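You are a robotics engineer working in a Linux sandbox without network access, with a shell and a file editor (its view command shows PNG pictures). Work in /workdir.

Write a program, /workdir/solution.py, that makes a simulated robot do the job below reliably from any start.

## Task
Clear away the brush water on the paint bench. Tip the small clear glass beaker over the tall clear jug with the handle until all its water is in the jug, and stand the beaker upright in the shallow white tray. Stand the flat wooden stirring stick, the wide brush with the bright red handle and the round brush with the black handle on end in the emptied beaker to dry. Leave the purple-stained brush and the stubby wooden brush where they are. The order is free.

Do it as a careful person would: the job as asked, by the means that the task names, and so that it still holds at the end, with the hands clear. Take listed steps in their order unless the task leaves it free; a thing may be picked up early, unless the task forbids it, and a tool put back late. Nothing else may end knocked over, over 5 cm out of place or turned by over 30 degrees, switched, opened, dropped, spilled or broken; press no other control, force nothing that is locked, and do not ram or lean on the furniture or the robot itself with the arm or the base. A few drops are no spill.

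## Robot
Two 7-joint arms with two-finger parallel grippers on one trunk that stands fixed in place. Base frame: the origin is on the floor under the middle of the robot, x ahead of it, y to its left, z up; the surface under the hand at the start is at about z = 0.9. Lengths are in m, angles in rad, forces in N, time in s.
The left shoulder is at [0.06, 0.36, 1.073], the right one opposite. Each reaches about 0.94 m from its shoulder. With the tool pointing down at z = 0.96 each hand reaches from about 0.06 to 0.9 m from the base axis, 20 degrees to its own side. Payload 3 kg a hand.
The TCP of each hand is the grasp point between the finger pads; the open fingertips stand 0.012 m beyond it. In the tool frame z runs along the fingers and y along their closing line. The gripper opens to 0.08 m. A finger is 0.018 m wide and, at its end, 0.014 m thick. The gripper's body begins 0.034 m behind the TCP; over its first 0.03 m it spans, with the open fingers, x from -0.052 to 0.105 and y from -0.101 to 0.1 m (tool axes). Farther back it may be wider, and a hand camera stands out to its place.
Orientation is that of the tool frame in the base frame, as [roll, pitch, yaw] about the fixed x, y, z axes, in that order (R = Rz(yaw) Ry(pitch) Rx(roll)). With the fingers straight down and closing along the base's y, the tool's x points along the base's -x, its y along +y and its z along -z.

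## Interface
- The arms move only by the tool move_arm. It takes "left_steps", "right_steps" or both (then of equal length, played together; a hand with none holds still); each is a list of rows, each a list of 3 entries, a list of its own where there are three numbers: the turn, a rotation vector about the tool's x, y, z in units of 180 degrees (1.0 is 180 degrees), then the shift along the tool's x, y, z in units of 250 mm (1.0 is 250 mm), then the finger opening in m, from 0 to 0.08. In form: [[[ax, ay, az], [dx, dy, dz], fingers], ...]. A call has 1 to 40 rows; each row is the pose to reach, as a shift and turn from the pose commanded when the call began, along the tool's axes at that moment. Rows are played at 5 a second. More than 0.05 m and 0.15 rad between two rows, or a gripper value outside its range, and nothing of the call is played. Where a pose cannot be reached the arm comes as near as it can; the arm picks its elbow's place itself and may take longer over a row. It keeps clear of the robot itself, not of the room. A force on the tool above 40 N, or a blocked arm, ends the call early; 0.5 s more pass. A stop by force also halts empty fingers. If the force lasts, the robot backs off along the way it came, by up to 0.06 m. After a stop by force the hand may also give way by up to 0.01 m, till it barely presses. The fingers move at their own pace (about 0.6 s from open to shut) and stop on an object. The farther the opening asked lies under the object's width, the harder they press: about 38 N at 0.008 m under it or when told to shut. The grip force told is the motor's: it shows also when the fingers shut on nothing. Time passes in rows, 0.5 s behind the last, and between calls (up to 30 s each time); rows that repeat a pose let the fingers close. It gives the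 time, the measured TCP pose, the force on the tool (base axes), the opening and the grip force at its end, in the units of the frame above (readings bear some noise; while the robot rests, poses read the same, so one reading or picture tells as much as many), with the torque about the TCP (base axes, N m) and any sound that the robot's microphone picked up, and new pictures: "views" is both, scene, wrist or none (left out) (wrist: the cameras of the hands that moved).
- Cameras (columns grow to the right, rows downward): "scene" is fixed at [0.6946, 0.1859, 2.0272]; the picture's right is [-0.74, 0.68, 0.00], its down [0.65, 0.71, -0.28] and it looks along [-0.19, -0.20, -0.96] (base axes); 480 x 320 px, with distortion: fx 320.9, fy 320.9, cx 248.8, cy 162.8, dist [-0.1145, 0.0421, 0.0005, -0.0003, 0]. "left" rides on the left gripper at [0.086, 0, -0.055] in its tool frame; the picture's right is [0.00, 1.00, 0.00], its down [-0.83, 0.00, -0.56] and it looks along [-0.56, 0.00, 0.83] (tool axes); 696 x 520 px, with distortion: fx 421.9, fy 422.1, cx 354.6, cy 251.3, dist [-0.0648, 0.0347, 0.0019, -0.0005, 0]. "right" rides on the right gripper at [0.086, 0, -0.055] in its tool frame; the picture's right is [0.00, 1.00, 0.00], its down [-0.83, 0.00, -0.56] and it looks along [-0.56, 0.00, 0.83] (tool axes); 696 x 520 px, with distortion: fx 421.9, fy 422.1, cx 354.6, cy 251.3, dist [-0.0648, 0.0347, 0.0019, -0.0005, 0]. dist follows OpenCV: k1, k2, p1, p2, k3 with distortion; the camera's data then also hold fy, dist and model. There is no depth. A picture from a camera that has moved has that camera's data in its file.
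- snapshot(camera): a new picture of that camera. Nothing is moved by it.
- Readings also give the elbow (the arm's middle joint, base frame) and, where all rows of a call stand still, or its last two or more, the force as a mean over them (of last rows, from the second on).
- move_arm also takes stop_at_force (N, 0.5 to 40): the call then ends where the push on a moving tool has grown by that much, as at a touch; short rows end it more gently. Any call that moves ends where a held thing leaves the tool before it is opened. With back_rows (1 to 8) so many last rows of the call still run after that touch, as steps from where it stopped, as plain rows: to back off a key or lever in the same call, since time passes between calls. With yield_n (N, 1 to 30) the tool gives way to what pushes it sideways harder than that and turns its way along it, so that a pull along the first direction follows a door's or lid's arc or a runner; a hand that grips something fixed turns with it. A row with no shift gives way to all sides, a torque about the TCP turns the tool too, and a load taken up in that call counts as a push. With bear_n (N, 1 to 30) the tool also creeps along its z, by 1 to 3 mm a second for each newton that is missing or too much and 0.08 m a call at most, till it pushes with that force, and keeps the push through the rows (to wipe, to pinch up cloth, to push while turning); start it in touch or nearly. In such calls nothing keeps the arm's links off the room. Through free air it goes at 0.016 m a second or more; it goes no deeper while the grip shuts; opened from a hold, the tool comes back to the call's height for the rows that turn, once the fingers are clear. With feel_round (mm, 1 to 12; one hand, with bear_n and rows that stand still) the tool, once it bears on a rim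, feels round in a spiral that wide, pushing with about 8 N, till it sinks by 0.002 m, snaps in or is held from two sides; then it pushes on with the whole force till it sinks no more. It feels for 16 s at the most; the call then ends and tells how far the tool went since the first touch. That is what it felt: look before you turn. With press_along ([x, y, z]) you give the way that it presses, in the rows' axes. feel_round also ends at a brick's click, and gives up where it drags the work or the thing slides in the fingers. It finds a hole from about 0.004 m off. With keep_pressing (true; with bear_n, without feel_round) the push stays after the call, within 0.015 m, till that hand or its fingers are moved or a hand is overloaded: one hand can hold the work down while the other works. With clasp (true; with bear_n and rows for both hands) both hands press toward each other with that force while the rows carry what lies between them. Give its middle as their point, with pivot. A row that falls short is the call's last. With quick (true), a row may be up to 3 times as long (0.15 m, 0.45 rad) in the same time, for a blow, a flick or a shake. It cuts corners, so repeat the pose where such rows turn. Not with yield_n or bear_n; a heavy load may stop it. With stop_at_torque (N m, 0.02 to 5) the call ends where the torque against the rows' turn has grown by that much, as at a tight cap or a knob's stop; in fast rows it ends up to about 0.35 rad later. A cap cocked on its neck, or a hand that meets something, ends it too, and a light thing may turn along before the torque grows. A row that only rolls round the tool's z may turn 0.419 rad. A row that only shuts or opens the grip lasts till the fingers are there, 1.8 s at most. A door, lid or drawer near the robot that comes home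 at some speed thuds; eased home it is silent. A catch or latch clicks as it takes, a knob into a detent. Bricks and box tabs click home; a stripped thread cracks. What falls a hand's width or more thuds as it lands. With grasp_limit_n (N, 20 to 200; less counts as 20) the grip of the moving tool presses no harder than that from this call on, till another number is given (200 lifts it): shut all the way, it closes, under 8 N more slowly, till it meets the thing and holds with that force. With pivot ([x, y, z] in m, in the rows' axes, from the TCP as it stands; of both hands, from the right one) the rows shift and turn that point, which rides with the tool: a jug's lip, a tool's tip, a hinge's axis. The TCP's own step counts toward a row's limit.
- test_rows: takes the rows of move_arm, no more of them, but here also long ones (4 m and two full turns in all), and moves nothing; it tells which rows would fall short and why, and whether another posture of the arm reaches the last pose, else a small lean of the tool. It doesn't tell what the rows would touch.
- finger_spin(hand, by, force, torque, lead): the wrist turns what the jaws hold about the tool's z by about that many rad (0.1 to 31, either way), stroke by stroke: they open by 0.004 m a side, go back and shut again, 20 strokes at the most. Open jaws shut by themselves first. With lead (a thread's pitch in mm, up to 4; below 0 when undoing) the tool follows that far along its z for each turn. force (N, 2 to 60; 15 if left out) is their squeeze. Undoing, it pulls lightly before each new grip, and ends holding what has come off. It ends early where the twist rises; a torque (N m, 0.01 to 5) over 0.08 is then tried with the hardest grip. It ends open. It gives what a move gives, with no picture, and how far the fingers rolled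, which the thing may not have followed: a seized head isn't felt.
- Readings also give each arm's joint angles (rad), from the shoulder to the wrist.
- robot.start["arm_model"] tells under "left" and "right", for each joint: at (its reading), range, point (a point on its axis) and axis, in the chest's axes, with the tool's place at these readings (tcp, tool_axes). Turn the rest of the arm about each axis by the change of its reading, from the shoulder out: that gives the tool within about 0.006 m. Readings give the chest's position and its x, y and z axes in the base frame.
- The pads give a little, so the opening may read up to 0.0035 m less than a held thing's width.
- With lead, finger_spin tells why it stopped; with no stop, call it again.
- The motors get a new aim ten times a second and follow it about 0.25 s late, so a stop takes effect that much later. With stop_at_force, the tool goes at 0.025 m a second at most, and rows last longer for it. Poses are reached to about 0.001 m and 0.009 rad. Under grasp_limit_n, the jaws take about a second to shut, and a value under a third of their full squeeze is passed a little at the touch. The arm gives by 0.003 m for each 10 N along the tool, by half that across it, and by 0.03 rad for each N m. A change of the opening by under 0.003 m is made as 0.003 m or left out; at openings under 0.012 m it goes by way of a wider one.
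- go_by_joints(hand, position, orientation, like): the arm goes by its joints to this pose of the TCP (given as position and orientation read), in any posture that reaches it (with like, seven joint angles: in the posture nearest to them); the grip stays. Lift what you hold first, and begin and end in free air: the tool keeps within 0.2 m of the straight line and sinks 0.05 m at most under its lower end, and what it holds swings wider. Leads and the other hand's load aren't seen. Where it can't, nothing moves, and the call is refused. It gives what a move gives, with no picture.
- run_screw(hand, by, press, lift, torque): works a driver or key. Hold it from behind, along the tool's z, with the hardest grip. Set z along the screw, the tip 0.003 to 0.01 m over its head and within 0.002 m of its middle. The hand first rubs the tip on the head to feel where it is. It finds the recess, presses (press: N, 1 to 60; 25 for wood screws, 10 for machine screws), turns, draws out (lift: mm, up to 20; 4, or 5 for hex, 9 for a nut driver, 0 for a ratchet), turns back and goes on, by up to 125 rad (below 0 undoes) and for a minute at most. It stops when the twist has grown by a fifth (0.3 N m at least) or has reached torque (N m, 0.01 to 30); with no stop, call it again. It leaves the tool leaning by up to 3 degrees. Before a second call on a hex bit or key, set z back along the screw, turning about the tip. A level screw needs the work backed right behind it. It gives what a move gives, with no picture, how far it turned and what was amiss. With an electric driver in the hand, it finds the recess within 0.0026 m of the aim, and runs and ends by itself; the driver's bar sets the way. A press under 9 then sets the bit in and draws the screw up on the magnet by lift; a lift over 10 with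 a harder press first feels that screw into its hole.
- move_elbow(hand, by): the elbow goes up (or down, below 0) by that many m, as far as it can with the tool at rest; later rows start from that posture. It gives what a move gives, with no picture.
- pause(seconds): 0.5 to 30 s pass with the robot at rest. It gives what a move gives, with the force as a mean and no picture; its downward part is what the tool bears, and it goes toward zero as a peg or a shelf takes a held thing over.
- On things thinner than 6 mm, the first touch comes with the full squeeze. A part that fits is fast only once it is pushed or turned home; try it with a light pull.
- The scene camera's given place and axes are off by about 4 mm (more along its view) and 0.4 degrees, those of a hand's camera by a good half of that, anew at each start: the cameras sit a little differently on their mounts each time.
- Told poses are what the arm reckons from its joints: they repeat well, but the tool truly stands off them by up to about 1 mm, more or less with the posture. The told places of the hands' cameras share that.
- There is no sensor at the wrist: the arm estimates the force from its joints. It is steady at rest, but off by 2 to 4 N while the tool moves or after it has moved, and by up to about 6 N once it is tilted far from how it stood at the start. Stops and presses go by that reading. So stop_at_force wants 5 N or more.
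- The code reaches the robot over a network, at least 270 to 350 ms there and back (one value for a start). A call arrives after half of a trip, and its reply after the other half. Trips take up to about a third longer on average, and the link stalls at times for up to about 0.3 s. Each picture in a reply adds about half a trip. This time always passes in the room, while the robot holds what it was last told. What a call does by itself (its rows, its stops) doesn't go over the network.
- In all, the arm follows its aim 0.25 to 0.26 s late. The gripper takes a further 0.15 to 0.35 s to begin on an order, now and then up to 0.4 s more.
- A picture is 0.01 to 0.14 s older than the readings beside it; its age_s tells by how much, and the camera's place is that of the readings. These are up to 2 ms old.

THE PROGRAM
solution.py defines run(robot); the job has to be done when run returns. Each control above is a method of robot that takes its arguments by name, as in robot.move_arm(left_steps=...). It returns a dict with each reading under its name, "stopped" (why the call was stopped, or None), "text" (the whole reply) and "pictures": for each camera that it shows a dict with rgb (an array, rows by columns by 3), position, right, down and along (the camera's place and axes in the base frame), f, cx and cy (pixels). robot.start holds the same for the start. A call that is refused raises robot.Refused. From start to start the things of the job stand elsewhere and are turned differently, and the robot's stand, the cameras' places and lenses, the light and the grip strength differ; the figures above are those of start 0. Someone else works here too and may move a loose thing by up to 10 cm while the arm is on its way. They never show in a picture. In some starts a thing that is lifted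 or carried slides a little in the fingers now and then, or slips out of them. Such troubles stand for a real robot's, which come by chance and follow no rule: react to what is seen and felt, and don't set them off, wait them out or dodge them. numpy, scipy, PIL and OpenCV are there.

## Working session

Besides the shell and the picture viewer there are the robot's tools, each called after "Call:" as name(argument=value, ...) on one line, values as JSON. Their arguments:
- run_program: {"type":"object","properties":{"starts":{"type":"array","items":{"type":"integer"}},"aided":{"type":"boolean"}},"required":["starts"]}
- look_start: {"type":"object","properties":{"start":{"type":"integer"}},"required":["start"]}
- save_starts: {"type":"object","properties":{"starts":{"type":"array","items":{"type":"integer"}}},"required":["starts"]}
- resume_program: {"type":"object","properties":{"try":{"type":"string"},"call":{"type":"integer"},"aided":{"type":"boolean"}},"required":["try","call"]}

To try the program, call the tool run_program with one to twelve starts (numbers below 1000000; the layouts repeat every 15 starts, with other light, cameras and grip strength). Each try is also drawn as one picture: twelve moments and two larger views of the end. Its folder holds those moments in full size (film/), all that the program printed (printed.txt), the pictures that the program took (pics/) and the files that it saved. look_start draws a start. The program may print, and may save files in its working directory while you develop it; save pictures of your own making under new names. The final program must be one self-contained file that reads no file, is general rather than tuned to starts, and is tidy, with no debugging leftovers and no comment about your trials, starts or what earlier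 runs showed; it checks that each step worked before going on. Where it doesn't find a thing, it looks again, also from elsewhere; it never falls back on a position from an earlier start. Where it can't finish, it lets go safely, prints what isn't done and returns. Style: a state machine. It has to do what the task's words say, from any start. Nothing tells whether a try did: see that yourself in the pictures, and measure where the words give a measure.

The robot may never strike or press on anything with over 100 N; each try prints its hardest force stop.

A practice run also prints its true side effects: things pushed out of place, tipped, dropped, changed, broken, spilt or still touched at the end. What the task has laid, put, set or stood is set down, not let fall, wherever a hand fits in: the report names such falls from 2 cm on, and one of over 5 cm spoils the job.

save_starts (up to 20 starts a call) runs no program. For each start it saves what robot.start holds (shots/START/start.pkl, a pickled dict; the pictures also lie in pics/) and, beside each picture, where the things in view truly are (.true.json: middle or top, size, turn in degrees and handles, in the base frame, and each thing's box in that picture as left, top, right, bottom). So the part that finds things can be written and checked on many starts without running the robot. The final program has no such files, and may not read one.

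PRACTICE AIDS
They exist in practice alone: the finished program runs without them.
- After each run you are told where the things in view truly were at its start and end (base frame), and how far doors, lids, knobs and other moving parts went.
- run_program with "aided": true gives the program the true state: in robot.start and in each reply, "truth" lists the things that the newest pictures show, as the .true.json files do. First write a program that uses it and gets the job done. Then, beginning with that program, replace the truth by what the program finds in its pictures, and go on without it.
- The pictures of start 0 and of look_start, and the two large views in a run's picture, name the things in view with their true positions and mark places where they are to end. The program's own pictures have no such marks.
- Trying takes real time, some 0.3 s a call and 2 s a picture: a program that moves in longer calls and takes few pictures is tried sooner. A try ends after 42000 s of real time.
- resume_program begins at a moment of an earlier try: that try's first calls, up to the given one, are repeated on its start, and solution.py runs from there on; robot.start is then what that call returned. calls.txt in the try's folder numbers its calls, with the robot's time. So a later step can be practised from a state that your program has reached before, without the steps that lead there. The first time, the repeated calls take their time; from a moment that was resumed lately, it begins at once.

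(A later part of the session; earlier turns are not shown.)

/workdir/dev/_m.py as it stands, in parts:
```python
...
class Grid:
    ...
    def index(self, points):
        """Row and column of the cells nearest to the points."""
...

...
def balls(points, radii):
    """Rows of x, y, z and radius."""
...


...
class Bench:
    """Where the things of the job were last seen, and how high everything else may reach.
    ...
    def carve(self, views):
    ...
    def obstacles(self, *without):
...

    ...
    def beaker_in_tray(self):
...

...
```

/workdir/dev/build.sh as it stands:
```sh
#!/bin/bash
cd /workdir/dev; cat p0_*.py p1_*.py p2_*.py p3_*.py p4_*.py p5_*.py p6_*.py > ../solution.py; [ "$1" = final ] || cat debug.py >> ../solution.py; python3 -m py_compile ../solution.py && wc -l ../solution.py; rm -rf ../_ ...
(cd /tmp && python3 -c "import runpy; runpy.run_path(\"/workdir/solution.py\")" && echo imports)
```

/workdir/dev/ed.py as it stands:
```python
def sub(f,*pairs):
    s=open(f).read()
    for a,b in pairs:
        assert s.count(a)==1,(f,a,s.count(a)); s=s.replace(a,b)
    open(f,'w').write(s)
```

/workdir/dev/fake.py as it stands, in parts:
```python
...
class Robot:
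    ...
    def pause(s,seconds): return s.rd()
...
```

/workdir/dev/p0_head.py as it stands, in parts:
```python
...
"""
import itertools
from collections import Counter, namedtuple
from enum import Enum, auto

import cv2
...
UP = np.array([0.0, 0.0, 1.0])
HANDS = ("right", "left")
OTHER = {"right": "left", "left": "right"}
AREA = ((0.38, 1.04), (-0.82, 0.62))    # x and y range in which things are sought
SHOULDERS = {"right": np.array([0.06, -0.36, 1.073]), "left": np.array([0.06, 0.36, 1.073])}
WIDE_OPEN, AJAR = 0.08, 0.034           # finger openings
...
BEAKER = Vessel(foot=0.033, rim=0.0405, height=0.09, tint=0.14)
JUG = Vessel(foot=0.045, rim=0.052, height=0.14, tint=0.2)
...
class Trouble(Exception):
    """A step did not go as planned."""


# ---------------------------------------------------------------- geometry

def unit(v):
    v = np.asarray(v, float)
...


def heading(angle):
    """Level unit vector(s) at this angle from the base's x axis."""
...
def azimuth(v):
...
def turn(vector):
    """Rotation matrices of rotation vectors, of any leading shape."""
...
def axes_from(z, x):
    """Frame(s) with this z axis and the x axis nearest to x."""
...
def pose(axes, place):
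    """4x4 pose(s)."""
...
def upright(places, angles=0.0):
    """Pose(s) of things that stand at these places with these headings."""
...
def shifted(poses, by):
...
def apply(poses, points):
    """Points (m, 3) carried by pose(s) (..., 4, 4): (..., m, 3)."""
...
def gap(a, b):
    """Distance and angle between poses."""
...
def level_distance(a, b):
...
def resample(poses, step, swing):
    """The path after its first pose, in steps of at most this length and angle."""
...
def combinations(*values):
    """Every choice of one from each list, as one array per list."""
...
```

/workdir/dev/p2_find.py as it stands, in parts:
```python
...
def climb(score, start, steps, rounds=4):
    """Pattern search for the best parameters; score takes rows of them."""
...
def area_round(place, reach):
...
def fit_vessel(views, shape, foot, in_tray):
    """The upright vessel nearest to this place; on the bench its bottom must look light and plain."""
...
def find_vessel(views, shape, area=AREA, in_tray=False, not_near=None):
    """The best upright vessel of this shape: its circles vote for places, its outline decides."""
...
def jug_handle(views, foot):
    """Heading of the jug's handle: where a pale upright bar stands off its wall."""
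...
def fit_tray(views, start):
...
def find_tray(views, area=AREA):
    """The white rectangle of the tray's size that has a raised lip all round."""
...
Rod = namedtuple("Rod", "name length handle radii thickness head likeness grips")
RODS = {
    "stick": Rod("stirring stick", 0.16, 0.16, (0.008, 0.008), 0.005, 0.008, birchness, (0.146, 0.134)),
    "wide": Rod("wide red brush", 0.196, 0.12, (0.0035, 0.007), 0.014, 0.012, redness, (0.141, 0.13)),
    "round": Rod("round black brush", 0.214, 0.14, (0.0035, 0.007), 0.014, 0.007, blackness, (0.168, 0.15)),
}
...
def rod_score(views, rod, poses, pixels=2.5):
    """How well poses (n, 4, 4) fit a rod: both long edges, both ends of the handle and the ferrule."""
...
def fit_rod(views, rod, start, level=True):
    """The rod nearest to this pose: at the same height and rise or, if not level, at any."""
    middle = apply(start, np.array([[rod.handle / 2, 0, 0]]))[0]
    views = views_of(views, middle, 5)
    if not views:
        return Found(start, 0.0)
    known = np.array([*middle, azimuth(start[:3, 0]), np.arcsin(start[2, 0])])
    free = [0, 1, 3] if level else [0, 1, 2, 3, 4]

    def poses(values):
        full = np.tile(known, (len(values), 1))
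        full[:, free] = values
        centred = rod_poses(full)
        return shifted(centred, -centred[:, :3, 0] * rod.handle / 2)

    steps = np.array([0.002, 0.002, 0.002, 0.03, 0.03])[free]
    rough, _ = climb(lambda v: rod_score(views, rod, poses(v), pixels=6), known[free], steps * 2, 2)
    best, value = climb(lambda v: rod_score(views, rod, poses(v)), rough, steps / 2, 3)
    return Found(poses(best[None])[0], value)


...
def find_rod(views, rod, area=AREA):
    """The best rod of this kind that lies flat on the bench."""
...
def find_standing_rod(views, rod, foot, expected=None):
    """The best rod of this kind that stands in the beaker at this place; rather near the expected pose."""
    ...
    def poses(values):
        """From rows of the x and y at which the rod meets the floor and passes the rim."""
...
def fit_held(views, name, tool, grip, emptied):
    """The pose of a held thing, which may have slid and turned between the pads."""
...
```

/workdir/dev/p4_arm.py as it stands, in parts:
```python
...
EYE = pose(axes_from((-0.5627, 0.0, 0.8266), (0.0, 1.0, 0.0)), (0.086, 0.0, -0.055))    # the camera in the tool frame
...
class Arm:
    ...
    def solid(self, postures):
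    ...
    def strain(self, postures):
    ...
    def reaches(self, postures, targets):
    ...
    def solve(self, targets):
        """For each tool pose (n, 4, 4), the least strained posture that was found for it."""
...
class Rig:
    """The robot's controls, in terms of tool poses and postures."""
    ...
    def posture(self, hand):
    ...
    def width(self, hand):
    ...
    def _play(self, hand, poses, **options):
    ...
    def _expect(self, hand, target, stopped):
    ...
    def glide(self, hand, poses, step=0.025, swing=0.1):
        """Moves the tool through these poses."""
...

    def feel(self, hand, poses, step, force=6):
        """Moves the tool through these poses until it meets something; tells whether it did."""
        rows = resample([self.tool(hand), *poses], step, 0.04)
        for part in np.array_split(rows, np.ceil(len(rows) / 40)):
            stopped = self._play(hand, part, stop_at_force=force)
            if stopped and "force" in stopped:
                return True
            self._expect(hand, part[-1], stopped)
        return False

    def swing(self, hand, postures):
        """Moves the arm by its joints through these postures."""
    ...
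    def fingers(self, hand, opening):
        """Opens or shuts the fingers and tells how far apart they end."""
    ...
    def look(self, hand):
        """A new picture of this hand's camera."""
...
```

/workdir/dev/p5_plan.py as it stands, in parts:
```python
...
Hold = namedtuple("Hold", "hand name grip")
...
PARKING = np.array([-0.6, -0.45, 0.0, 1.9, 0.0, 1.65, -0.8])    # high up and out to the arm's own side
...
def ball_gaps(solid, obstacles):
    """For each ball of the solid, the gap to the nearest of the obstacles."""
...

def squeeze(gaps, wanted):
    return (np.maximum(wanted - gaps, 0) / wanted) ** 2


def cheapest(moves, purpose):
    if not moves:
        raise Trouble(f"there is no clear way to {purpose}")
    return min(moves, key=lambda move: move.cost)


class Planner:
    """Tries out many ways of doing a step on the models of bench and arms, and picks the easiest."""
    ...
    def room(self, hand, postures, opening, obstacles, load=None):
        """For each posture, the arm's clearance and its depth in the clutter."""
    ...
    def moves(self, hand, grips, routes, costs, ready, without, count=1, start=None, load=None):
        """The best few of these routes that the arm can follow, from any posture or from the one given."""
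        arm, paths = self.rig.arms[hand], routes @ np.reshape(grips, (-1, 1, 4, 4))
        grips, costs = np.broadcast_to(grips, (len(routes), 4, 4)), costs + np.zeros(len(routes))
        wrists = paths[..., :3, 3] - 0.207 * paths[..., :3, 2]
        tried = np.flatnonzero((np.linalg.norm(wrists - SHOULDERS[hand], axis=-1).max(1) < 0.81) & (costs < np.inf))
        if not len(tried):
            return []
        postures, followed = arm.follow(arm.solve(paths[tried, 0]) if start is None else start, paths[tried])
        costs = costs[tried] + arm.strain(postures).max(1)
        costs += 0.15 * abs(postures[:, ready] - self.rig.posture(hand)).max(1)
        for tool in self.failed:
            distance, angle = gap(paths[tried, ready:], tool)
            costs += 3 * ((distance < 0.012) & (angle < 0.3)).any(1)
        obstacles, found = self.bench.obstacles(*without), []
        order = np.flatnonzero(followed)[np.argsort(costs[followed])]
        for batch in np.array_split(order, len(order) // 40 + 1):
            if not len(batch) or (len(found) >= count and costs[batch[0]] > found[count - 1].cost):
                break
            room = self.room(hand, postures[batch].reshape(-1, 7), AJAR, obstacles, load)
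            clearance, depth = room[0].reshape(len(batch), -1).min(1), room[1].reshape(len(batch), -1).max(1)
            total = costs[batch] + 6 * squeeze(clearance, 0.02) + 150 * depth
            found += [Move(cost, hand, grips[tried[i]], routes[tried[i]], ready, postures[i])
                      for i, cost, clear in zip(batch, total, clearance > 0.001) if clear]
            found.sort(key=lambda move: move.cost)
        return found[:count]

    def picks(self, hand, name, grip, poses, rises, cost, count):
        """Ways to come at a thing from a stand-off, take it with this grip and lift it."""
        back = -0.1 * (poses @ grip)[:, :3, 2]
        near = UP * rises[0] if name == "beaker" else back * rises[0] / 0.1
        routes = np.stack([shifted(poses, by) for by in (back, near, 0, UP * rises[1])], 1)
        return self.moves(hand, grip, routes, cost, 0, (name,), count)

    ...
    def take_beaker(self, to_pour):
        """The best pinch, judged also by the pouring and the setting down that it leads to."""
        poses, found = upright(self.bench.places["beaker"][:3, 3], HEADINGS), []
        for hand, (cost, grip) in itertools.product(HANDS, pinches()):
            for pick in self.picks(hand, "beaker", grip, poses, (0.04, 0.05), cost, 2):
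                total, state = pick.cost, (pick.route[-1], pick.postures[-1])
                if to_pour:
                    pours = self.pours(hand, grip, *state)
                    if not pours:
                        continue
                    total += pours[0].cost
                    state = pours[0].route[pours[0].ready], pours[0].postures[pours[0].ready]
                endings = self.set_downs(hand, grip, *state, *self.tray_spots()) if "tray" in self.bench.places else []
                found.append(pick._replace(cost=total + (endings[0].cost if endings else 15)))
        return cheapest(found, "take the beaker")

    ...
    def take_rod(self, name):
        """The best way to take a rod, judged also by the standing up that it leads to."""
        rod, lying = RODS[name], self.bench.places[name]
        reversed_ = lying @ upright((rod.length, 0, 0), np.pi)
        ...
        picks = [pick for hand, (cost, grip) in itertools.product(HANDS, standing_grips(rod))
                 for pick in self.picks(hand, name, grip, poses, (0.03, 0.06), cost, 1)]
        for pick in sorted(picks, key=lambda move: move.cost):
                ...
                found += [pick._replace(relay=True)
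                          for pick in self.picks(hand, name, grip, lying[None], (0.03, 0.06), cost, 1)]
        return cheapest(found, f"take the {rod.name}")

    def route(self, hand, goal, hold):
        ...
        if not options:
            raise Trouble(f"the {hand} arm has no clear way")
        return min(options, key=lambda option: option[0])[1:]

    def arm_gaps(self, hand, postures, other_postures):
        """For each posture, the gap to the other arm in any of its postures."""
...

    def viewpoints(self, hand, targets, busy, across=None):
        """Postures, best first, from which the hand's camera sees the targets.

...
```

```bash
cd /workdir/dev; mkdir -p bak1; cp p*.py debug.py fake.py bak1/; cat > /tmp/e.py <<'EOF'
import sys; sys.path.insert(0,'/workdir/dev')
from ed import sub
sub('p0_head.py',
('import itertools\nfrom collections import Counter, namedtuple\n','import itertools\nfrom collections import Counter, namedtuple\nfrom contextlib import suppress\n'),
('''    """A step did not go as planned."""
''','''    """A step did not go as planned."""


class NoWay(Trouble):
    """An arm has no clear way to where it should go."""
'''))
sub('p2_find.py',
('Rod("wide red brush", 0.196, 0.12, (0.0035, 0.007), 0.014, 0.012, redness, (0.141, 0.13))','Rod("wide red brush", 0.191, 0.115, (0.0035, 0.007), 0.014, 0.012, redness, (0.138, 0.127))'),
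('Rod("round black brush", 0.214, 0.14, (0.0035, 0.007), 0.014, 0.007, blackness, (0.168, 0.15))','Rod("round black brush", 0.21, 0.133, (0.0035, 0.007), 0.014, 0.007, blackness, (0.164, 0.147))'),
('''    best, value = climb(lambda v: rod_score(views, rod, poses(v)), rough, steps / 2, 3)
''','''    slid = rough + np.outer(np.arange(-20, 21) * 0.002, np.append(poses(rough[None])[0, :3, 0], (0, 0))[free])
    rough = slid[np.argmax(rod_score(views, rod, poses(slid), pixels=4))]
    best, value = climb(lambda v: rod_score(views, rod, poses(v)), rough, steps / 2, 3)
'''))
sub('p4_arm.py',
('''    def feel(self, hand, poses, step, force=6):
        """Moves the tool through these poses until it meets something; tells whether it did."""
        rows = resample([self.tool(hand), *poses], step, 0.04)
        for part in np.array_split(rows, np.ceil(len(rows) / 40)):
            stopped = self._play(hand, part, stop_at_force=force)
            if stopped and "force" in stopped:
                return True
            self._expect(hand, part[-1], stopped)
        return False
''','''    def feel(self, hand, rows, slack):
        """Plays these rows until the tool meets something.

        The force is only an estimate, so a stop with more than slack to go is put to a second test.
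        """
        stops = []
        while len(rows) and len(stops) < 3:
            stopped = self._play(hand, rows[:40], stop_at_force=6)
            here = self.tool(hand)
            if not (stopped and "force" in stopped):
                self._expect(hand, rows[:40][-1], stopped)
                rows = rows[40:]
            elif gap(here, rows[-1])[0] < slack or (stops and gap(here, stops[-1])[0] < 0.004):
                return
            else:
                stops.append(here)
                rows = rows[np.argmin(gap(rows, here)[0]):]
'''))
sub('p5_plan.py',
('''        back = -0.1 * (poses @ grip)[:, :3, 2]
        near = UP * rises[0] if name == "beaker" else back * rises[0] / 0.1
        routes = np.stack([shifted(poses, by) for by in (back, near, 0, UP * rises[1])], 1)
''','''        back = -(poses @ grip)[:, :3, 2]
        if name == "beaker":
            offsets = (0.1 * back, 0.04 * UP, 0, 0.05 * UP)
        else:
            offsets = (0.03 * back + 0.08 * UP, 0.03 * back, 0, 0.06 * UP)
        routes = np.stack([shifted(poses, by) for by in offsets], 1)
'''),
('def picks(self, hand, name, grip, poses, rises, cost, count):','def picks(self, hand, name, grip, poses, cost, count):'),
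('grip, poses, (0.04, 0.05), cost, 2)','grip, poses, cost, 2)'),
('grip, poses, (0.03, 0.06), cost, 1)]','grip, poses, cost, 1)]'),
('lying[None], (0.03, 0.06), cost, 1)]','lying[None], cost, 1)]'),
('raise Trouble(f"the {hand} arm has no clear way")','raise NoWay(f"the {hand} arm has no clear way")'),
('raise Trouble(f"there is no clear way to {purpose}")','raise NoWay(f"there is no clear way to {purpose}")'),
)
s=open('p5_plan.py').read(); i=s.index('    def viewpoints(')
s=s[:i]+'''    def view_costs(self, hand, postures, targets, busy, across):
        """For each posture, how poorly the hand's camera sees the targets from it; infinite if it won't do."""
        cameras = self.rig.arms[hand].tools(postures) @ EYE
        eyes = cameras[:, :3, 3]
        distance, back = np.linalg.norm(eyes - targets.mean(0), axis=1), unit(eyes - targets.mean(0))
        apart = self.arm_gaps(hand, postures, busy)
        clearance, depth = self.room(hand, postures, WIDE_OPEN, self.bench.obstacles())
        sights = balls(np.linspace(targets + 0 * eyes[:, None], eyes[:, None] + 0 * targets, 12, axis=-2)[:, :, 1:], 0)
        hidden = ball_gaps(sights, self.rig.arms[OTHER[hand]].solid(busy[0])).min(-1) < 0.005
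        costs = (2 * squeeze(apart, 0.1) + 12 * hidden.mean(1) + 300 * depth
                 + 6 * distance + abs(np.arcsin(back[:, 2]) - 0.8))
        if across is not None:
            costs += 3 * (1 - abs(heading(azimuth(back)) @ across))
        aimed = (-(back * cameras[:, :3, 2]).sum(1) > 0.975) & (distance > 0.25)
        return np.where(aimed & (apart > 0.04) & (clearance > 0.03), costs, np.inf)

    def viewpoints(self, hand, targets, busy, across=None):
        """Postures, best first, from which the hand's camera sees the targets.

        busy holds the postures that the other arm will pass, first the one that it has when
        the picture is taken. across is a direction to look along, either way, if possible.
        """
        arm, present = self.rig.arms[hand], self.rig.posture(hand)[None]
        if self.view_costs(hand, present, targets, busy, across)[0] < 3.4:
            return present
        bearing, rise, roll, distance = combinations(
            np.radians(np.arange(0, 360, 20)), np.radians((32, 46, 62)), np.radians(np.arange(0, 360, 60)),
            (0.3, 0.4, 0.52))
        back = heading(bearing) * np.cos(rise)[:, None] + UP * np.sin(rise)[:, None]
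        eyes = targets.mean(0) + back * distance[:, None]
        tools = pose(axes_from(-back, UP) @ turn(np.outer(roll, UP)), eyes) @ np.linalg.inv(EYE)
        tools = tools[within_reach(hand, tools)]
        postures = arm.solve(tools)
        postures = np.concatenate([present, postures[arm.reaches(postures, tools)]])
        change = abs(postures - present).max(1)
        costs = (self.view_costs(hand, postures, targets, busy, across)
                 + 0.6 * arm.strain(postures) + 0.2 * change + 0.8 * (change > 0))
        return postures[np.argsort(costs)[:np.isfinite(costs).sum()]]
'''
open('p5_plan.py','w').write(s)
sub('p5_plan.py',
('''        wrists = paths[..., :3, 3] - 0.207 * paths[..., :3, 2]
        tried = np.flatnonzero((np.linalg.norm(wrists - SHOULDERS[hand], axis=-1).max(1) < 0.81) & (costs < np.inf))
''','''        tried = np.flatnonzero(within_reach(hand, paths).all(1) & (costs < np.inf))
'''),
('''def squeeze(gaps, wanted):''','''def within_reach(hand, tools):
    wrists = tools[..., :3, 3] - 0.207 * tools[..., :3, 2]
    return np.linalg.norm(wrists - SHOULDERS[hand], axis=-1) < 0.81


def squeeze(gaps, wanted):'''))
EOF
python3 /tmp/e.py
cat > p6_job.py <<'EOF'
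# ---------------------------------------------------------------- the job

class State(Enum):
    SURVEY = auto()
    SEARCH = auto()
    CHOOSE = auto()
    TAKE_BEAKER = auto()
    POUR = auto()
    PLACE_BEAKER = auto()
    TAKE_ROD = auto()
    STAND_ROD = auto()
    INSPECT = auto()
    PUT_DOWN = auto()
    RECOVER = auto()
    FINISH = auto()
    DONE = auto()


THINGS = ("jug", "tray", "beaker", *RODS)
# The least scores for a thing to count as seen, and as surely still where it was.
ENOUGH = {"jug": 0.37, "tray": 0.6, "beaker": 0.5, "stick": 0.47, "wide": 0.45, "round": 0.5}
SURE = {"jug": 0.5, "tray": 0.9, "beaker": 0.6, "stick": 0.55, "wide": 0.6, "round": 0.65}
STANDING, HELD = 0.3, 0.3
# Hand, x, y, z and backward tilt of the tool for pictures that cover the bench.
SURVEY_STOPS = (("left", 0.5, 0.42, 1.28, 0.09), ("left", 0.62, 0.32, 1.24, 0.2), ("right", 0.48, -0.08, 1.28, 0.09),
                ("right", 0.65, -0.22, 1.24, 0.14), ("right", 0.66, -0.45, 1.24, 0.14), ("right", 0.5, -0.52, 1.28, 0.09),
                ("left", 0.62, 0.1, 1.24, 0.09), ("left", 0.48, -0.03, 1.28, 0.09), ("left", 0.48, 0.2, 1.28, 0.09),
                ("right", 0.48, -0.3, 1.28, 0.09))
MAX_TRIES, MAX_SURVEYS, MAX_TROUBLES, MAX_SECONDS = 6, 8, 24, 800


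class Job:
    """The state machine. Each state is the method of its name and returns the next state."""

    def __init__(self, robot):
        self.rig, self.bench = Rig(robot), Bench()
        self.planner = Planner(self.rig, self.bench)
        self.hold = None        # what a hand has gripped
        self.aim = None         # the thing that is being worked on
        self.way_out = None     # hand and tool poses that lead out of a tight place
        self.emptied = self.spilt = False
        self.lost = {}          # where things were last known to be that have not been sought since
        self.unchecked = {}     # rods that should stand in the beaker, and the looks that did not show them
        self.missed = Counter()
        self.tries = Counter()

    def run(self):
        state = State.SURVEY
        while state is not State.DONE:
            self.tries[state] += 1
            try:
                state = getattr(self, state.name.lower())()
            except Trouble as trouble:
                print(f"{state.name}: {trouble}")
                state = State.DONE if state is State.FINISH else State.RECOVER
            if self.tries[State.RECOVER] > MAX_TROUBLES and state is not State.DONE:
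                state = State.FINISH
        print("Not done: " + "; ".join(self.undone()) if self.undone() else "The job is done.")

    def undone(self):
        steps = [(self.emptied, "the beaker is not emptied"),
                 (not self.spilt, "water may have missed the jug"),
                 (self.bench.beaker_in_tray(), "the beaker does not stand in the tray")]
        steps += [(name in self.bench.standing() and name not in self.unchecked,
                   f"the {rod.name} is not seen to stand in the beaker") for name, rod in RODS.items()]
        return [text for done, text in steps if not done]

    # ------------------------------------------------------------ states

    def survey(self):
        """Looks over the whole bench for what is missing, each time from somewhat different places."""
        shift = 0.05 * heading(2.4 * self.tries[State.SURVEY]) * (self.tries[State.SURVEY] > 1)
        views = self.tour(SURVEY_STOPS, shift)
        for name in self.missing():
            self.missed[name] = 0 if self.locate(name, views, AREA) else self.missed[name] + 1
        self.bench.carve(views)
        return State.CHOOSE

    def search(self):
        """Looks for a lost thing from above the place where it was last known to be."""
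        name, place = self.lost.popitem()
        stops = [stop for stop in SURVEY_STOPS if not (self.hold and self.hold.hand == stop[0])]
        stops.sort(key=lambda stop: level_distance(np.add(stop[1:4], (0.06, 0, 0)), place))
        self.locate(name, self.tour(stops[:3], np.zeros(3)), area_round(place, 0.3))
        return State.CHOOSE

    def choose(self):
        """Picks the next step from what is done and what is known."""
        places = self.bench.places
        if self.rig.reading["time"] > MAX_SECONDS:
            return State.FINISH
        if self.lost:
            return State.SEARCH
        if any(self.missed[name] < 3 for name in self.missing()) and self.tries[State.SURVEY] < MAX_SURVEYS:
            return State.SURVEY
        if self.hold:
            return self.carry_on()
        if self.unchecked and "beaker" in places:
            return State.INSPECT
        if not (self.emptied and self.bench.beaker_in_tray()):
            self.aim = "beaker"
            possible = {"beaker", "tray" if self.emptied else "jug"} <= places.keys()
            return State.TAKE_BEAKER if possible and self.tries["beaker"] < MAX_TRIES else State.FINISH
        waiting = [name for name in RODS
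                   if name in places and name not in self.bench.standing() and self.tries[name] < MAX_TRIES]
        self.aim = min(waiting, key=lambda name: self.tries[name] // 3, default=None)
        return State.TAKE_ROD if waiting else State.FINISH

    def carry_on(self):
        """What is to be done with the thing in the hand."""
        if self.hold.name != "beaker":
            state, possible = State.STAND_ROD, self.bench.beaker_in_tray()
        elif self.emptied:
            state, possible = State.PLACE_BEAKER, "tray" in self.bench.places
        else:
            state, possible = State.POUR, "jug" in self.bench.places
        self.tries[state, self.hold.name] += 1
        return state if possible and self.tries[state, self.hold.name] % 4 != 0 else State.PUT_DOWN

    def take_beaker(self):
        self.tries["beaker"] += 1
        self.take("beaker", lambda: self.planner.take_beaker(not self.emptied), (0.001, 0.009))
        for name in self.bench.standing():
            self.lose(name, self.bench.places["tray"])
        return self.carry_on()

    def pour(self):
        hand = self.hold.hand
        _, tools = self.line_up(lambda: self.planner.pour(self.hold), "jug")
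        self.way_out = hand, tools[:1]
        self.rig.glide(hand, tools[1:4], 0.02, 0.07)
        self.unmoved("jug", [self.rig.look(side) for side in HANDS])
        self.way_out = hand, tools[3::-1]
        self.rig.glide(hand, tools[4:], 0.01, 0.035)
        self.rig.robot.pause(seconds=2.0)
        views = [self.rig.look(side) for side in HANDS]
        self.check_hold(views)
        tipped = self.held_pose()
        lip = apply(tipped, np.array([[BEAKER.rim, 0, BEAKER.height]]))[0]
        self.spilt |= level_distance(lip, self.refit("jug", views).pose[:3, 3]) > JUG.rim
        self.rig.glide(hand, tools[::-1], 0.025, 0.1)
        self.way_out = None
        if tipped[2, 2] > np.cos(np.radians(100)):
            raise Trouble("the beaker has turned in the fingers and was not tipped far enough")
        self.emptied = True
        return self.carry_on()

    def place_beaker(self):
        self.set_down(self.line_up(lambda: self.planner.place_beaker(self.hold), "tray")[1])
        self.confirm("beaker", [self.rig.look(side) for side in HANDS])
        return State.CHOOSE

    def take_rod(self):
        self.tries[self.aim] += 1
        move = self.take(self.aim, lambda: self.planner.take_rod(self.aim), (0.004, 0.021))
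        return State.PUT_DOWN if move.relay else self.carry_on()

    def stand_rod(self):
        hand, name, _ = self.hold
        _, (*descent, floor, leave) = self.line_up(lambda: self.planner.stand_rod(self.hold), "beaker")
        if not self.bench.beaker_in_tray():
            raise Trouble("the beaker has been moved out of the tray")
        self.way_out = hand, descent[:1]
        self.lower(hand, descent, floor, 0.03)
        self.bench.places[name] = self.held_pose()
        self.unchecked = dict.fromkeys(self.bench.standing(), 0)
        self.let_go([leave, shifted(leave, 0.04 * UP + 0.3 * (leave - floor)[:3, 3])])
        return State.CHOOSE

    def inspect(self):
        """Looks at the beaker from two sides, from others each time, and checks what should stand in it."""
        foot = self.bench.places["beaker"][:3, 3]
        targets = foot + np.outer((0.02, 0.08, 0.14), UP)
        swerves = (np.pi / 4 * bool(max(self.unchecked.values())), np.pi / 2)
        for hand, swerve in zip(sorted(HANDS, key=lambda side: level_distance(self.rig.eye(side), foot)), swerves):
            bearing = azimuth(self.rig.eye(OTHER[hand]) - foot)
            self.watch(hand, targets, [self.rig.posture(OTHER[hand])], heading(bearing + (swerve or np.pi / 2)))
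        views = [self.rig.look(hand) for hand in HANDS]
        self.confirm("beaker", views)
        for name in list(self.unchecked):
            found = find_standing_rod(views, RODS[name], self.bench.places["beaker"][:3, 3], self.bench.places[name])
            self.unchecked[name] += 1
            if found.score > STANDING:
                self.bench.places[name] = found.pose
                del self.unchecked[name]
            elif self.unchecked[name] == 3:
                self.lose(name, self.bench.places[name])
        self.confirm("tray", views)
        return State.CHOOSE

    def put_down(self):
        """Leaves the held thing on the bench, to be taken anew."""
        move = self.planner.put_down(self.hold)
        self.go_to(move)
        self.set_down(move.route[move.ready:] @ move.grip)
        self.missed.clear()
        return State.CHOOSE

    def recover(self):
        """Gets the hand out of where it is, and finds out whether it still holds its thing."""
        if self.hold and self.rig.width(self.hold.hand) < 0.001:
            self.lose(self.hold.name, self.held_pose())
            self.hold = None
        if self.way_out:
            (hand, tools), self.way_out = self.way_out, None
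            if self.hold is None:
                self.rig.fingers(hand, AJAR)
            self.rig.glide(hand, tools, 0.015, 0.07)
        return State.CHOOSE

    def finish(self):
        """Puts down what is still held and draws both arms back."""
        if self.hold:
            self.put_down()
        for hand in HANDS:
            self.travel(hand, PARKING)
        return State.DONE

    # ------------------------------------------------------------ seeing

    def missing(self):
        return [name for name in THINGS if name not in self.bench.places and not (self.hold and self.hold.name == name)]

    def lose(self, name, last):
        """Forgets a thing's place, so that it is sought round this pose next."""
        self.lost[name] = last[:3, 3]
        self.bench.places.pop(name, None)
        self.unchecked.pop(name, None)

    def tour(self, stops, shift):
        """Pictures from those of these stops that a free hand can get to."""
        views = []
        for hand, x, y, z, tilt in stops:
            if self.hold is None or self.hold.hand != hand:
                tool = pose(turn((0, tilt, 0)) @ axes_from(-UP, (-1, 0, 0)), shift + (x, y, z))
                with suppress(NoWay):
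                    self.travel(hand, self.rig.arms[hand].solve(tool[None])[0])
                views.append(self.rig.look(hand))
        return views

    def seek(self, name, views, area):
        """The thing, if it is seen in this area."""
        places = self.bench.places
        if name == "jug":
            found = find_vessel(views, JUG, area)
            found = found._replace(pose=upright(found.pose[:3, 3], jug_handle(views, found.pose[:3, 3])))
        elif name == "tray":
            found = find_tray(views, area)
        elif name == "beaker":
            if "tray" in places and self.emptied:
                placed = find_vessel(views, BEAKER, area_round(places["tray"][:3, 3], 0.1), True)
                if self.bench.in_tray(placed.pose[:3, 3], 0.02) and placed.score > ENOUGH[name]:
                    return placed
            found = find_vessel(views, BEAKER, area, not_near=places["jug"][:3, 3] if "jug" in places else None)
        else:
            found = find_rod(views, RODS[name], area)
            if "beaker" in places and self.tries[State.STAND_ROD, name]:
                standing = find_standing_rod(views, RODS[name], places["beaker"][:3, 3])
                if standing.score > (found.score if found.score > SURE[name] else STANDING):
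                    return standing
        return found if found.score > ENOUGH[name] else None

    def locate(self, name, views, area):
        """Notes where a missing thing is, if it is seen in this area."""
        found = self.seek(name, views, area)
        if found:
            self.bench.places[name] = found.pose
            if name in self.bench.standing():
                self.unchecked[name] = 0
        return bool(found)

    def refit(self, name, views):
        """The thing, fitted to each picture from where it was last seen; fits that agree are averaged."""
        last = self.bench.places[name]
        if name == "tray":
            fits = [fit_tray([view], np.array([*last[:2, 3], azimuth(last[:3, 0])])) for view in views]
        elif name in RODS:
            fits = [fit_rod([view], RODS[name], last) for view in views]
        else:
            shape, in_tray = JUG if name == "jug" else BEAKER, bool(self.bench.in_tray(last[:3, 3]))
            fits = [fit_vessel([view], shape, last[:3, 3], in_tray) for view in views]
            fits = [fit._replace(pose=pose(last[:3, :3], fit.pose[:3, 3])) for fit in fits]
        best = max(fits, key=lambda fit: fit.score)
        agreeing = [fit.pose[:3, 3] for fit in fits
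                    if fit is best or (fit.score > 0.7 * best.score and gap(fit.pose, best.pose)[0] < 0.02)]
        return best._replace(pose=pose(best.pose[:3, :3], np.mean(agreeing, 0)))

    def confirm(self, name, views):
        """Brings a thing's place up to date from close pictures; what stands in the beaker goes with it."""
        places = self.bench.places
        before, found = places[name], self.refit(name, views)
        if found.score < SURE[name]:
            moved = self.seek(name, views, area_round(before[:3, 3], 0.2))
            if moved and moved.score > found.score + 0.05:
                found = moved
            elif found.score < 0.6 * ENOUGH[name]:
                self.lose(name, before)
                raise Trouble(f"the {name} is not where it was")
        places[name] = found.pose
        if name == "beaker":
            for rod in self.bench.standing():
                places[rod] = shifted(places[rod], (found.pose - before)[:3, 3])

    def unmoved(self, name, views):
        before = self.bench.places[name]
        self.confirm(name, views)
        if gap(before, self.bench.places[name])[0] > 0.012:
            raise Trouble(f"the {name} has been moved")

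    def held_pose(self):
        return self.rig.tool(self.hold.hand) @ np.linalg.inv(self.hold.grip)

    def check_hold(self, views):
        """Makes sure that the thing is still in the hand, and notes if it has slid there."""
        hand, name, grip = self.hold
        if self.rig.width(hand) < 0.001:
            raise Trouble(f"the {name} has slipped out")
        found = fit_held(views, name, self.rig.tool(hand), grip, self.emptied)
        if found.score > HELD and gap(found.pose, self.held_pose())[0] > 0.007:
            self.hold = Hold(hand, name, np.linalg.inv(found.pose) @ self.rig.tool(hand))

    # ------------------------------------------------------------ moving

    def make_way(self, hand, postures):
        """Parks the other arm if it stands in the way of these postures."""
        other = OTHER[hand]
        if self.planner.arm_gaps(hand, postures, self.rig.posture(other)).min() < 0.025:
            if self.hold and self.hold.hand == other:
                raise NoWay(f"the {other} arm is in the way")
            stops, passed = self.planner.route(other, PARKING, self.hold)
            if self.planner.arm_gaps(other, passed, self.rig.posture(hand)).min() < 0:
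                raise NoWay("the arms are in each other's way")
            self.rig.swing(other, stops)

    def travel(self, hand, goal):
        if abs(goal - self.rig.posture(hand)).max() > 0.02:
            stops, passed = self.planner.route(hand, goal, self.hold)
            self.make_way(hand, passed)
            self.rig.swing(hand, stops)

    def watch(self, hand, targets, busy, across=None):
        """Takes a free hand to where its camera sees the targets, if there is a way past the other arm."""
        for goal in self.planner.viewpoints(hand, targets, busy, across)[:12]:
            if abs(goal - self.rig.posture(hand)).max() < 0.02:
                return
            with suppress(NoWay):
                stops, passed = self.planner.route(hand, goal, self.hold)
                if self.planner.arm_gaps(hand, passed, self.rig.posture(OTHER[hand])).min() > 0.025:
                    self.rig.swing(hand, stops)
                    return

    def go_to(self, move):
        """Takes the hand to where it waits for the last look; a held beaker stays upright on the way."""
        level = self.hold and self.hold.name == "beaker"
        if not level:
            self.travel(move.hand, move.postures[0])
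        self.make_way(move.hand, move.postures)
        if move.ready:
            self.rig.glide(move.hand, move.route[1:move.ready + 1] @ move.grip, 0.02, 0.08)

    def line_up(self, plan, anchor):
        """Goes to the start of a move and looks; plans anew until things are as planned.

        Returns the move and the tool poses of the rest of it, corrected by what was seen.
        """
        for _ in range(4):
            move, before = plan(), self.bench.places[anchor]
            if self.hold is None:
                self.rig.fingers(move.hand, AJAR)
            self.go_to(move)
            if self.hold:
                targets = np.array([before[:3, 3] + 0.02 * UP, before[:3, 3] + 0.08 * UP,
                                    move.route[move.ready, :3, 3] + 0.03 * UP])
                across = self.rig.tool(move.hand)[:3, 1] if self.hold.name in RODS else None
                self.watch(OTHER[move.hand], targets, move.postures[move.ready:], across)
            views = [self.rig.look(move.hand)]
            if self.hold:
                views.append(self.rig.look(OTHER[move.hand]))
                self.check_hold(views)
            self.confirm(anchor, views)
            route = move.route[move.ready:]
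            tools = self.bench.places[anchor] @ np.linalg.inv(before) @ route @ (self.hold or move).grip
            distance, angle = gap(tools, route @ move.grip)
            if distance.max() < 0.018 and angle.max() < 0.15:
                return move, tools
        raise Trouble(f"the {anchor} does not stay in place")

    def take(self, name, plan, widths):
        """Grips a thing and lifts it; widths is the range that the fingers must end in."""
        move, (_, near, _, _) = self.line_up(plan, name)
        hand, before = move.hand, self.bench.places[name]
        self.way_out = hand, [near, shifted(near, 0.05 * UP)]
        self.rig.glide(hand, [near], 0.02)
        self.unmoved(name, [self.rig.look(hand)])
        grasp, lifted = self.bench.places[name] @ np.linalg.inv(before) @ tools[2:]
        self.planner.failed.append(grasp)
        self.rig.feel(hand, resample([self.rig.tool(hand), grasp], 0.004, 0.04), 0.003)
        if gap(self.rig.tool(hand), grasp)[0] > 0.004:
            raise Trouble(f"the hand met something on its way to the {name}")
        if not widths[0] < self.rig.fingers(hand, 0.0) < widths[1]:
            raise Trouble(f"the fingers did not close on the {name}")
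        self.planner.failed.pop()
        self.hold = Hold(hand, name, move.grip)
        del self.bench.places[name]
        self.way_out = hand, [lifted]
        self.rig.glide(hand, [shifted(grasp, 0.01 * UP), lifted], 0.01)
        if self.rig.width(hand) < widths[0]:
            raise Trouble(f"the {name} has slipped out")
        self.way_out = None
        return move

    def lower(self, hand, approach, goal, leeway):
        """Feels the held thing down until it rests, at most leeway above the goal."""
        close = shifted(goal, 0.012 * unit((approach[-1] - goal)[:3, 3]))
        rows = [resample([self.rig.tool(hand), *approach, close], 0.005, 0.04),
                resample([close, goal, shifted(goal, -0.008 * UP)], 0.002, 0.04)]
        self.rig.feel(hand, np.concatenate(rows), 0.014)
        if (self.rig.tool(hand) - goal)[2, 3] > leeway:
            self.planner.failed.append(goal)
            raise Trouble("the held thing met something on its way down")

    def set_down(self, tools):
        hand, name, grip = self.hold
        self.way_out = hand, tools[:1]
        self.lower(hand, tools[:1], tools[-1], 0.016)
        resting = tools[-1] @ np.linalg.inv(grip)
        self.bench.places[name] = resting if name in RODS else upright(resting[:3, 3])
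        self.let_go([shifted(tools[-1], 0.05 * UP), shifted(tools[-1], 0.05 * UP - 0.04 * tools[-1][:3, 2])])

    def let_go(self, way_out):
        hand, self.hold = self.hold.hand, None
        self.way_out = hand, way_out
        self.rig.fingers(hand, AJAR)
        self.rig.glide(hand, way_out, 0.015)
        self.way_out = None


def run(robot):
    Job(robot).run()
EOF
cat ../runs/010_start0/log.txt | head -60; cat ../runs/008_start0/log.txt | head -50
```

```text
   0.0 SURVEY None
 150.9   seek jug [0, 1, 2] 0.59 at 0.739,-0.109,0.970 err [-3.5  3.6  0. ] T yaw 91.0 tilt 0
 150.9   seek tray [0, 1, 2] 1.09 at 0.566,0.251,0.904 err [-4.5 -0.5  1. ] T yaw -177.0 tilt None
 150.9   seek beaker [0, 1, 2] 0.50 at 0.570,0.255,0.949 tilt 0 err [-2.2  0.1  0. ] T yaw -22.0 tilt 0
 150.9   standing stick [0, 1, 2] 0.22 at 0.552,0.236,0.982 az -160 rise 64 err [-10.6 241.1  79.9] T yaw 139.0 tilt 0
 150.9   seek stick [0, 1, 2] 0.74 at 0.560,-0.004,0.902 az 139 rise 0 err [-2.5  1.   0.5] T yaw 139.0 tilt 0
 150.9   standing wide [0, 1, 2] 0.11 at 0.570,0.231,1.002 az -40 rise 70 err [-10.3 349.3  94.9] T yaw 166.0 tilt 0
 150.9   seek wide [0, 1, 2] 0.86 at 0.578,-0.117,0.907 az 166 rise 0 err [-2.1  0.8  0. ] T yaw 166.0 tilt 0
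 150.9   standing round [0, 1, 2] 0.11 at 0.553,0.224,1.000 az -102 rise 57 err [ 45.  554.8  92.7] T yaw 77.0 tilt 0
 150.9   seek round [0, 1, 2] 0.87 at 0.505,-0.331,0.907 az 76 rise 0 err [-2.6 -0.3  0. ] T yaw 77.0 tilt 0
 150.9 TAKE_ROD stick
 166.3   move left cost 1.0 az 139 grip [146.    0.   10.5] dq 0.02
 166.3   refit stick [10] 0.67 at 0.562,-0.002,0.902 az 139 rise 0 err [-1.   2.5  0.5] T yaw 139.0 tilt 0
 169.0   refit stick [11] 0.52 at 0.565,-0.005,0.902 az 139 rise 0 err [2.3 0.3 0.5] T yaw 139.0 tilt 0
 169.0   standing stick [11] 0.00 at 0.650,0.255,0.904 az 0 rise 0 err [ 86.8 260.1   2. ] T yaw 139.0 tilt 0
 169.0   seek stick [11] 0.46 at 0.571,-0.010,0.902 az 138 rise 0 err [ 7.6 -4.5  0.5] T yaw 139.0 tilt 0
 172.3   feel left False [ 0.6 -0.3 -0.1] [0.9, 0.6, 0.0]
 174.4   shut left 0.0148 38.2
 177.3 STAND_ROD stick
 183.2   move left cost 0.6 az 60 grip [146.    0.   10.5] dq 0.03
 189.2   held stick [12, 13] 0.18 at 0.601,0.308,1.093 az 60 rise 57 err [-2.4 -4.8  6.7] T yaw 59.0 tilt 64 change [17.9  7.2] | nominal  [0.9 0.8 2.2] 
 189.2   refit beaker [12, 13] 0.65 at 0.569,0.256,0.949 tilt 0 err [-3.4  1.3  0. ] T yaw -22.0 tilt 0
 196.3   feel left False [-0.2 -0.7 -0.4] [3.2, 0.1, -5.5]
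 198.6    STOP move_arm stopped in row 7 (left hand): the force on the tool changed by as much as was asked; the commanded pose now lies on the row's line, as far along as th
 198.6   feel left True [ 2.5  4.1 10.1] [2.3, -0.4, -4.6]
 203.9    TRUTH moved stick [ 603.  313. 1086.] -> [578. 272. 975.] 67.0 55
 203.9   refit beaker [14, 15] 0.55 at 0.572,0.256,0.949 tilt 0 err [-0.2  2.3  0. ] T yaw -22.0 tilt 0
 203.9   seek beaker [14, 15] 0.43 at 0.574,0.257,0.949 tilt 0 err [1.9 3.4 0. ] T yaw -22.0 tilt 0
 203.9   standing stick [14, 15] 0.28 at 0.580,0.274,0.978 az 68 rise 59 err [2.1 2.2 3.2] T yaw 67.0 tilt 55
 203.9 !!! TROUBLE the stirring stick is not seen in the beaker
 203.9 RECOVER stick
 203.9 SURVEY stick
 232.6   seek jug [16, 17, 18] 0.58 at 0.739,-0.109,0.970 err [-3.9  4.   0. ] T yaw 91.0 tilt 0
 232.6   seek tray [16, 17, 18] 1.14 at 0.566,0.252,0.904 err [-4.   0.5  1. ] T yaw -177.0 tilt None
 232.6   seek beaker [16, 17, 18] 0.44 at 0.569,0.255,0.949 tilt 0 err [-2.9  1.   0. ] T yaw -22.0 tilt 0
 232.6   standing stick [16, 17, 18] 0.64 at 0.577,0.276,0.975 az 67 rise 55 err [-1.1  3.5  0.4] T yaw 67.0 tilt 55
 232.6   seek stick [16, 17, 18] 0.64 at 0.577,0.276,0.975 az 67 rise 55 err [-1.1  3.5  0.4] T yaw 67.0 tilt 55
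 232.6   standing wide [16, 17, 18] 0.09 at 0.546,0.254,0.998 az -147 rise 64 err [-34.5 372.   90.8] T yaw 166.0 tilt 0
 232.6   seek wide [16, 17, 18] 0.88 at 0.578,-0.117,0.907 az 166 rise 0 err [-2.4  1.2  0. ] T yaw 166.0 tilt 0
 232.6   standing round [16, 17, 18] 0.09 at 0.536,0.270,1.009 az -167 rise 67 err [ 27.5 601.  101.8] T yaw 77.0 tilt 0
 232.6   seek round [16, 17, 18] 0.86 at 0.506,-0.331,0.907 az 76 rise 0 err [-2.3  0.2  0. ] T yaw 77.0 tilt 0
 232.6 TAKE_ROD wide
 248.0   move right cost 2.5 az 166 grip [142.7   0.    8.7] dq 0.06
 248.0   refit wide [26] 0.73 at 0.585,-0.118,0.907 az 166 rise 0 err [4.8 0.5 0. ] T yaw 166.0 tilt 0
 250.7   refit wide [27] 0.81 at 0.583,-0.117,0.907 az 166 rise 0 err [2.6 0.7 0. ] T yaw 166.0 tilt 0
 253.8   feel right False [ 0.1  0.2 -0.3] [-0.9, 0.8, 0.5]
 256.1   shut right 0.0184 37.7
 258.9 STAND_ROD wide
 270.3   move right cost 1.9 az 60 grip [142.7   0.    8.7] dq 0.02
 274.0   held wide [28, 29] 0.88 at 0.608,0.287,1.115 az 60 rise 75 err [-0.3 -1.8 -0.9] T yaw 59.0 tilt 76 change [4.6 0.9] | nominal  [ 0.4 -0.5 -4.2] 
 274.0   refit beaker [28, 29] 0.56 at 0.569,0.254,0.949 tilt 0 err [-2.9 -0.1  0. ] T yaw -22.0 tilt 0
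 274.0   seek beaker [28, 29] 0.56 at 0.569,0.254,0.949 tilt 0 err [-2.9 -0.1  0. ] T yaw -22.0 tilt 0
 274.0   standing stick [28, 29] 0.89 at 0.584,0.274,0.978 az 87 rise 59 err [5.9 2.3 3.3] T yaw 67.0 tilt 55
 278.0    STOP move_arm stopped in row 9 (right hand): the force on the tool changed by as much as was asked; the commanded pose now lies on the row's line, as far along as t
 278.0   feel right True [ 9.4 15.2 72.8] [1.5, 2.5, -0.9]
 278.0 !!! TROUBLE the held thing met something on its way down
 278.0 RECOVER wide
 279.4 STAND_ROD wide
 283.6   move right cost 1.0 az 60 grip [139.7  -0.    7.1] dq 0.03
 283.6   held wide [30, 31] 0.84 at 0.587,0.303,1.108 az 60 rise 71 err [-0.8 -2.5 -1. ] T yaw 60.0 tilt 70 change [0.4 0.6] | nominal  [-0.6 -2.1 -1.2] 
   0.0 SURVEY None
  27.6   seek jug [0, 1, 2] 0.50 at 0.739,-0.109,0.970 err [-3.1  3.6  0. ] T yaw 90.0 tilt 0
  27.6   seek tray [0, 1, 2] 1.17 at 0.567,0.252,0.904 err [-3.5  1.   1. ] T yaw -177.0 tilt None
  27.6   seek beaker [0, 1, 2] 0.88 at 0.701,-0.271,0.945 tilt 0 err [-3.6 -0.6  0. ] T yaw 8.0 tilt 0
  27.6   seek stick [0, 1, 2] 0.66 at 0.560,-0.003,0.902 az 139 rise 0 err [-3.   1.5  0.5] T yaw 139.0 tilt 0
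  27.6   seek wide [0, 1, 2] 0.84 at 0.578,-0.117,0.907 az 166 rise 0 err [-2.1  0.9  0. ] T yaw 166.0 tilt 0
  27.6   seek round [0, 1, 2] 0.87 at 0.505,-0.332,0.907 az 76 rise 0 err [-2.8 -0.5  0. ] T yaw 77.0 tilt 0
  27.6 TAKE_BEAKER beaker
  43.0   move right cost 4.7 az 15 grip [  2.  -37.1  73.8] dq 0.04
  43.0   refit beaker [10] 0.74 at 0.701,-0.271,0.945 tilt 0 err [-4.  -1.4  0. ] T yaw 8.0 tilt 0
  45.7   refit beaker [11] 0.59 at 0.701,-0.271,0.945 tilt 0 err [-3.6 -1.4  0. ] T yaw 8.0 tilt 0
  45.7   seek beaker [11] 0.59 at 0.701,-0.271,0.945 tilt 0 err [-3.7 -1.1  0. ] T yaw 8.0 tilt 0
  49.2   feel right False [ 0.3  0.1 -0.2] [-0.5, 1.3, 0.8]
  51.3   shut right 0.0048 38.5
  53.9 POUR beaker
  60.5   move right cost 2.7 az -60 grip [  2.  -37.1  73.8] dq 0.02
  67.6   held beaker [12, 13] 0.20 at 0.715,-0.068,1.114 tilt 0 err [ 1.5 -2.4 12.2] T yaw -67.0 tilt 1 change [13.7  0.3] | nominal  [-1.1  4.   0.3] 
  67.6   refit jug [13] 0.53 at 0.746,-0.104,0.970 err [4.  8.5 0. ] T yaw 90.0 tilt 0
  71.7   refit jug [14] 0.57 at 0.746,-0.104,0.970 err [4.4 8.5 0. ] T yaw 90.0 tilt 0
  86.2   held beaker [15, 16] 0.22 at 0.726,-0.069,1.121 tilt 112 err [0.2 3.6 2.8] T yaw 136.0 tilt 116 change [6.9 3.4] | nominal  [ 2.3 -0.8  3.6] 
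  94.7 PLACE_BEAKER beaker
 105.0   move right cost 0.8 az -15 grip [  2.  -37.1  73.8] dq 0.01
 108.8   held beaker [17, 18] 0.43 at 0.567,0.251,0.993 tilt 0 err [-2.1  1.4 -0.4] T yaw -21.0 tilt 1 change [2.1 0.3] | nominal  [-3.7  1.7  0.6] 
 108.8   refit tray [18] 0.86 at 0.570,0.256,0.904 err [-0.5  5.   1. ] T yaw -177.0 tilt None
 108.8   seek tray [18] 0.86 at 0.570,0.256,0.904 err [-0.5  5.   1. ] T yaw -177.0 tilt None
 112.8   feel right False [ 0.6  0.4 -0.1] [-0.6, -0.1, -0.5]
 115.9    STOP move_arm stopped in row 11 (right hand): the force on the tool changed by as much as was asked; the commanded pose now lies on the row's line, as far along as 
 115.9   feel right True [0.2 0.2 7.2] [-0.5, 0.3, -0.9]
 120.8    TRUTH moved beaker [569. 250. 993.] -> [572. 255. 949.] -22.0 0
 120.8   refit beaker [19] 0.68 at 0.572,0.261,0.949 tilt 0 err [0.1 5.5 0. ] T yaw -22.0 tilt 0
 120.8 TAKE_ROD stick
 137.0   move left cost 1.0 az 139 grip [146.    0.   10.5] dq 0.03
 137.0   refit stick [20] 0.45 at 0.562,-0.003,0.902 az 139 rise 0 err [-1.   2.3  0.5] T yaw 139.0 tilt 0
 137.0   standing stick [20] 0.00 at 0.652,0.261,0.904 az 0 rise 0 err [ 89.1 265.5   2. ] T yaw 139.0 tilt 0
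 137.0   seek stick [20] 0.45 at 0.562,-0.003,0.902 az 139 rise 0 err [-0.9  2.2  0.5] T yaw 139.0 tilt 0
 140.0   refit stick [21] 0.00 at 0.562,-0.003,0.902 az 139 rise 0 err [-1.   2.3  0.5] T yaw 139.0 tilt 0
 140.0   standing stick [21] 0.00 at 0.652,0.261,0.904 az 0 rise 0 err [ 89.1 265.5   2. ] T yaw 139.0 tilt 0
 140.0   seek stick [21] None
 140.0 !!! TROUBLE the stick is not where it was
 140.0 RECOVER stick
 142.8 SURVEY stick
 172.3   seek jug [22, 23, 24] 0.58 at 0.738,-0.109,0.970 err [-4.3  4.   0. ] T yaw 91.0 tilt 0
 172.3   seek tray [22, 23, 24] 1.18 at 0.566,0.252,0.904 err [-4.   0.5  1. ] T yaw -177.0 tilt None
 172.3   seek beaker [22, 23, 24] 0.46 at 1.036,-0.649,0.945 tilt 0 err [ 464.2 -904.    -4. ] T yaw -22.0 tilt 0
 172.3   standing stick [22, 23, 24] 0.00 at 1.027,-0.661,0.976 az -160 rise 62 err [ 463.7 -656.2   74.5] T yaw 139.0 tilt 0
 172.3   seek stick [22, 23, 24] 0.69 at 0.560,-0.003,0.902 az 139 rise 0 err [-3.2  1.5  0.5] T yaw 139.0 tilt 0
 172.3   standing wide [22, 23, 24] 0.21 at 1.021,-0.609,0.997 az 127 rise 68 err [ 440.7 -490.8   89.9] T yaw 166.0 tilt 0
 172.3   seek wide [22, 23, 24] 0.88 at 0.578,-0.117,0.907 az 166 rise 0 err [-2.4  1.   0. ] T yaw 166.0 tilt 0
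 172.3   standing round [22, 23, 24] 0.21 at 0.999,-0.658,0.999 az 156 rise 60 err [ 491.5 -326.7   91.6] T yaw 77.0 tilt 0
 172.3   seek round [22, 23, 24] 0.86 at 0.506,-0.331,0.907 az 76 rise 0 err [-2.3  0.5  0. ] T yaw 77.0 tilt 0
```

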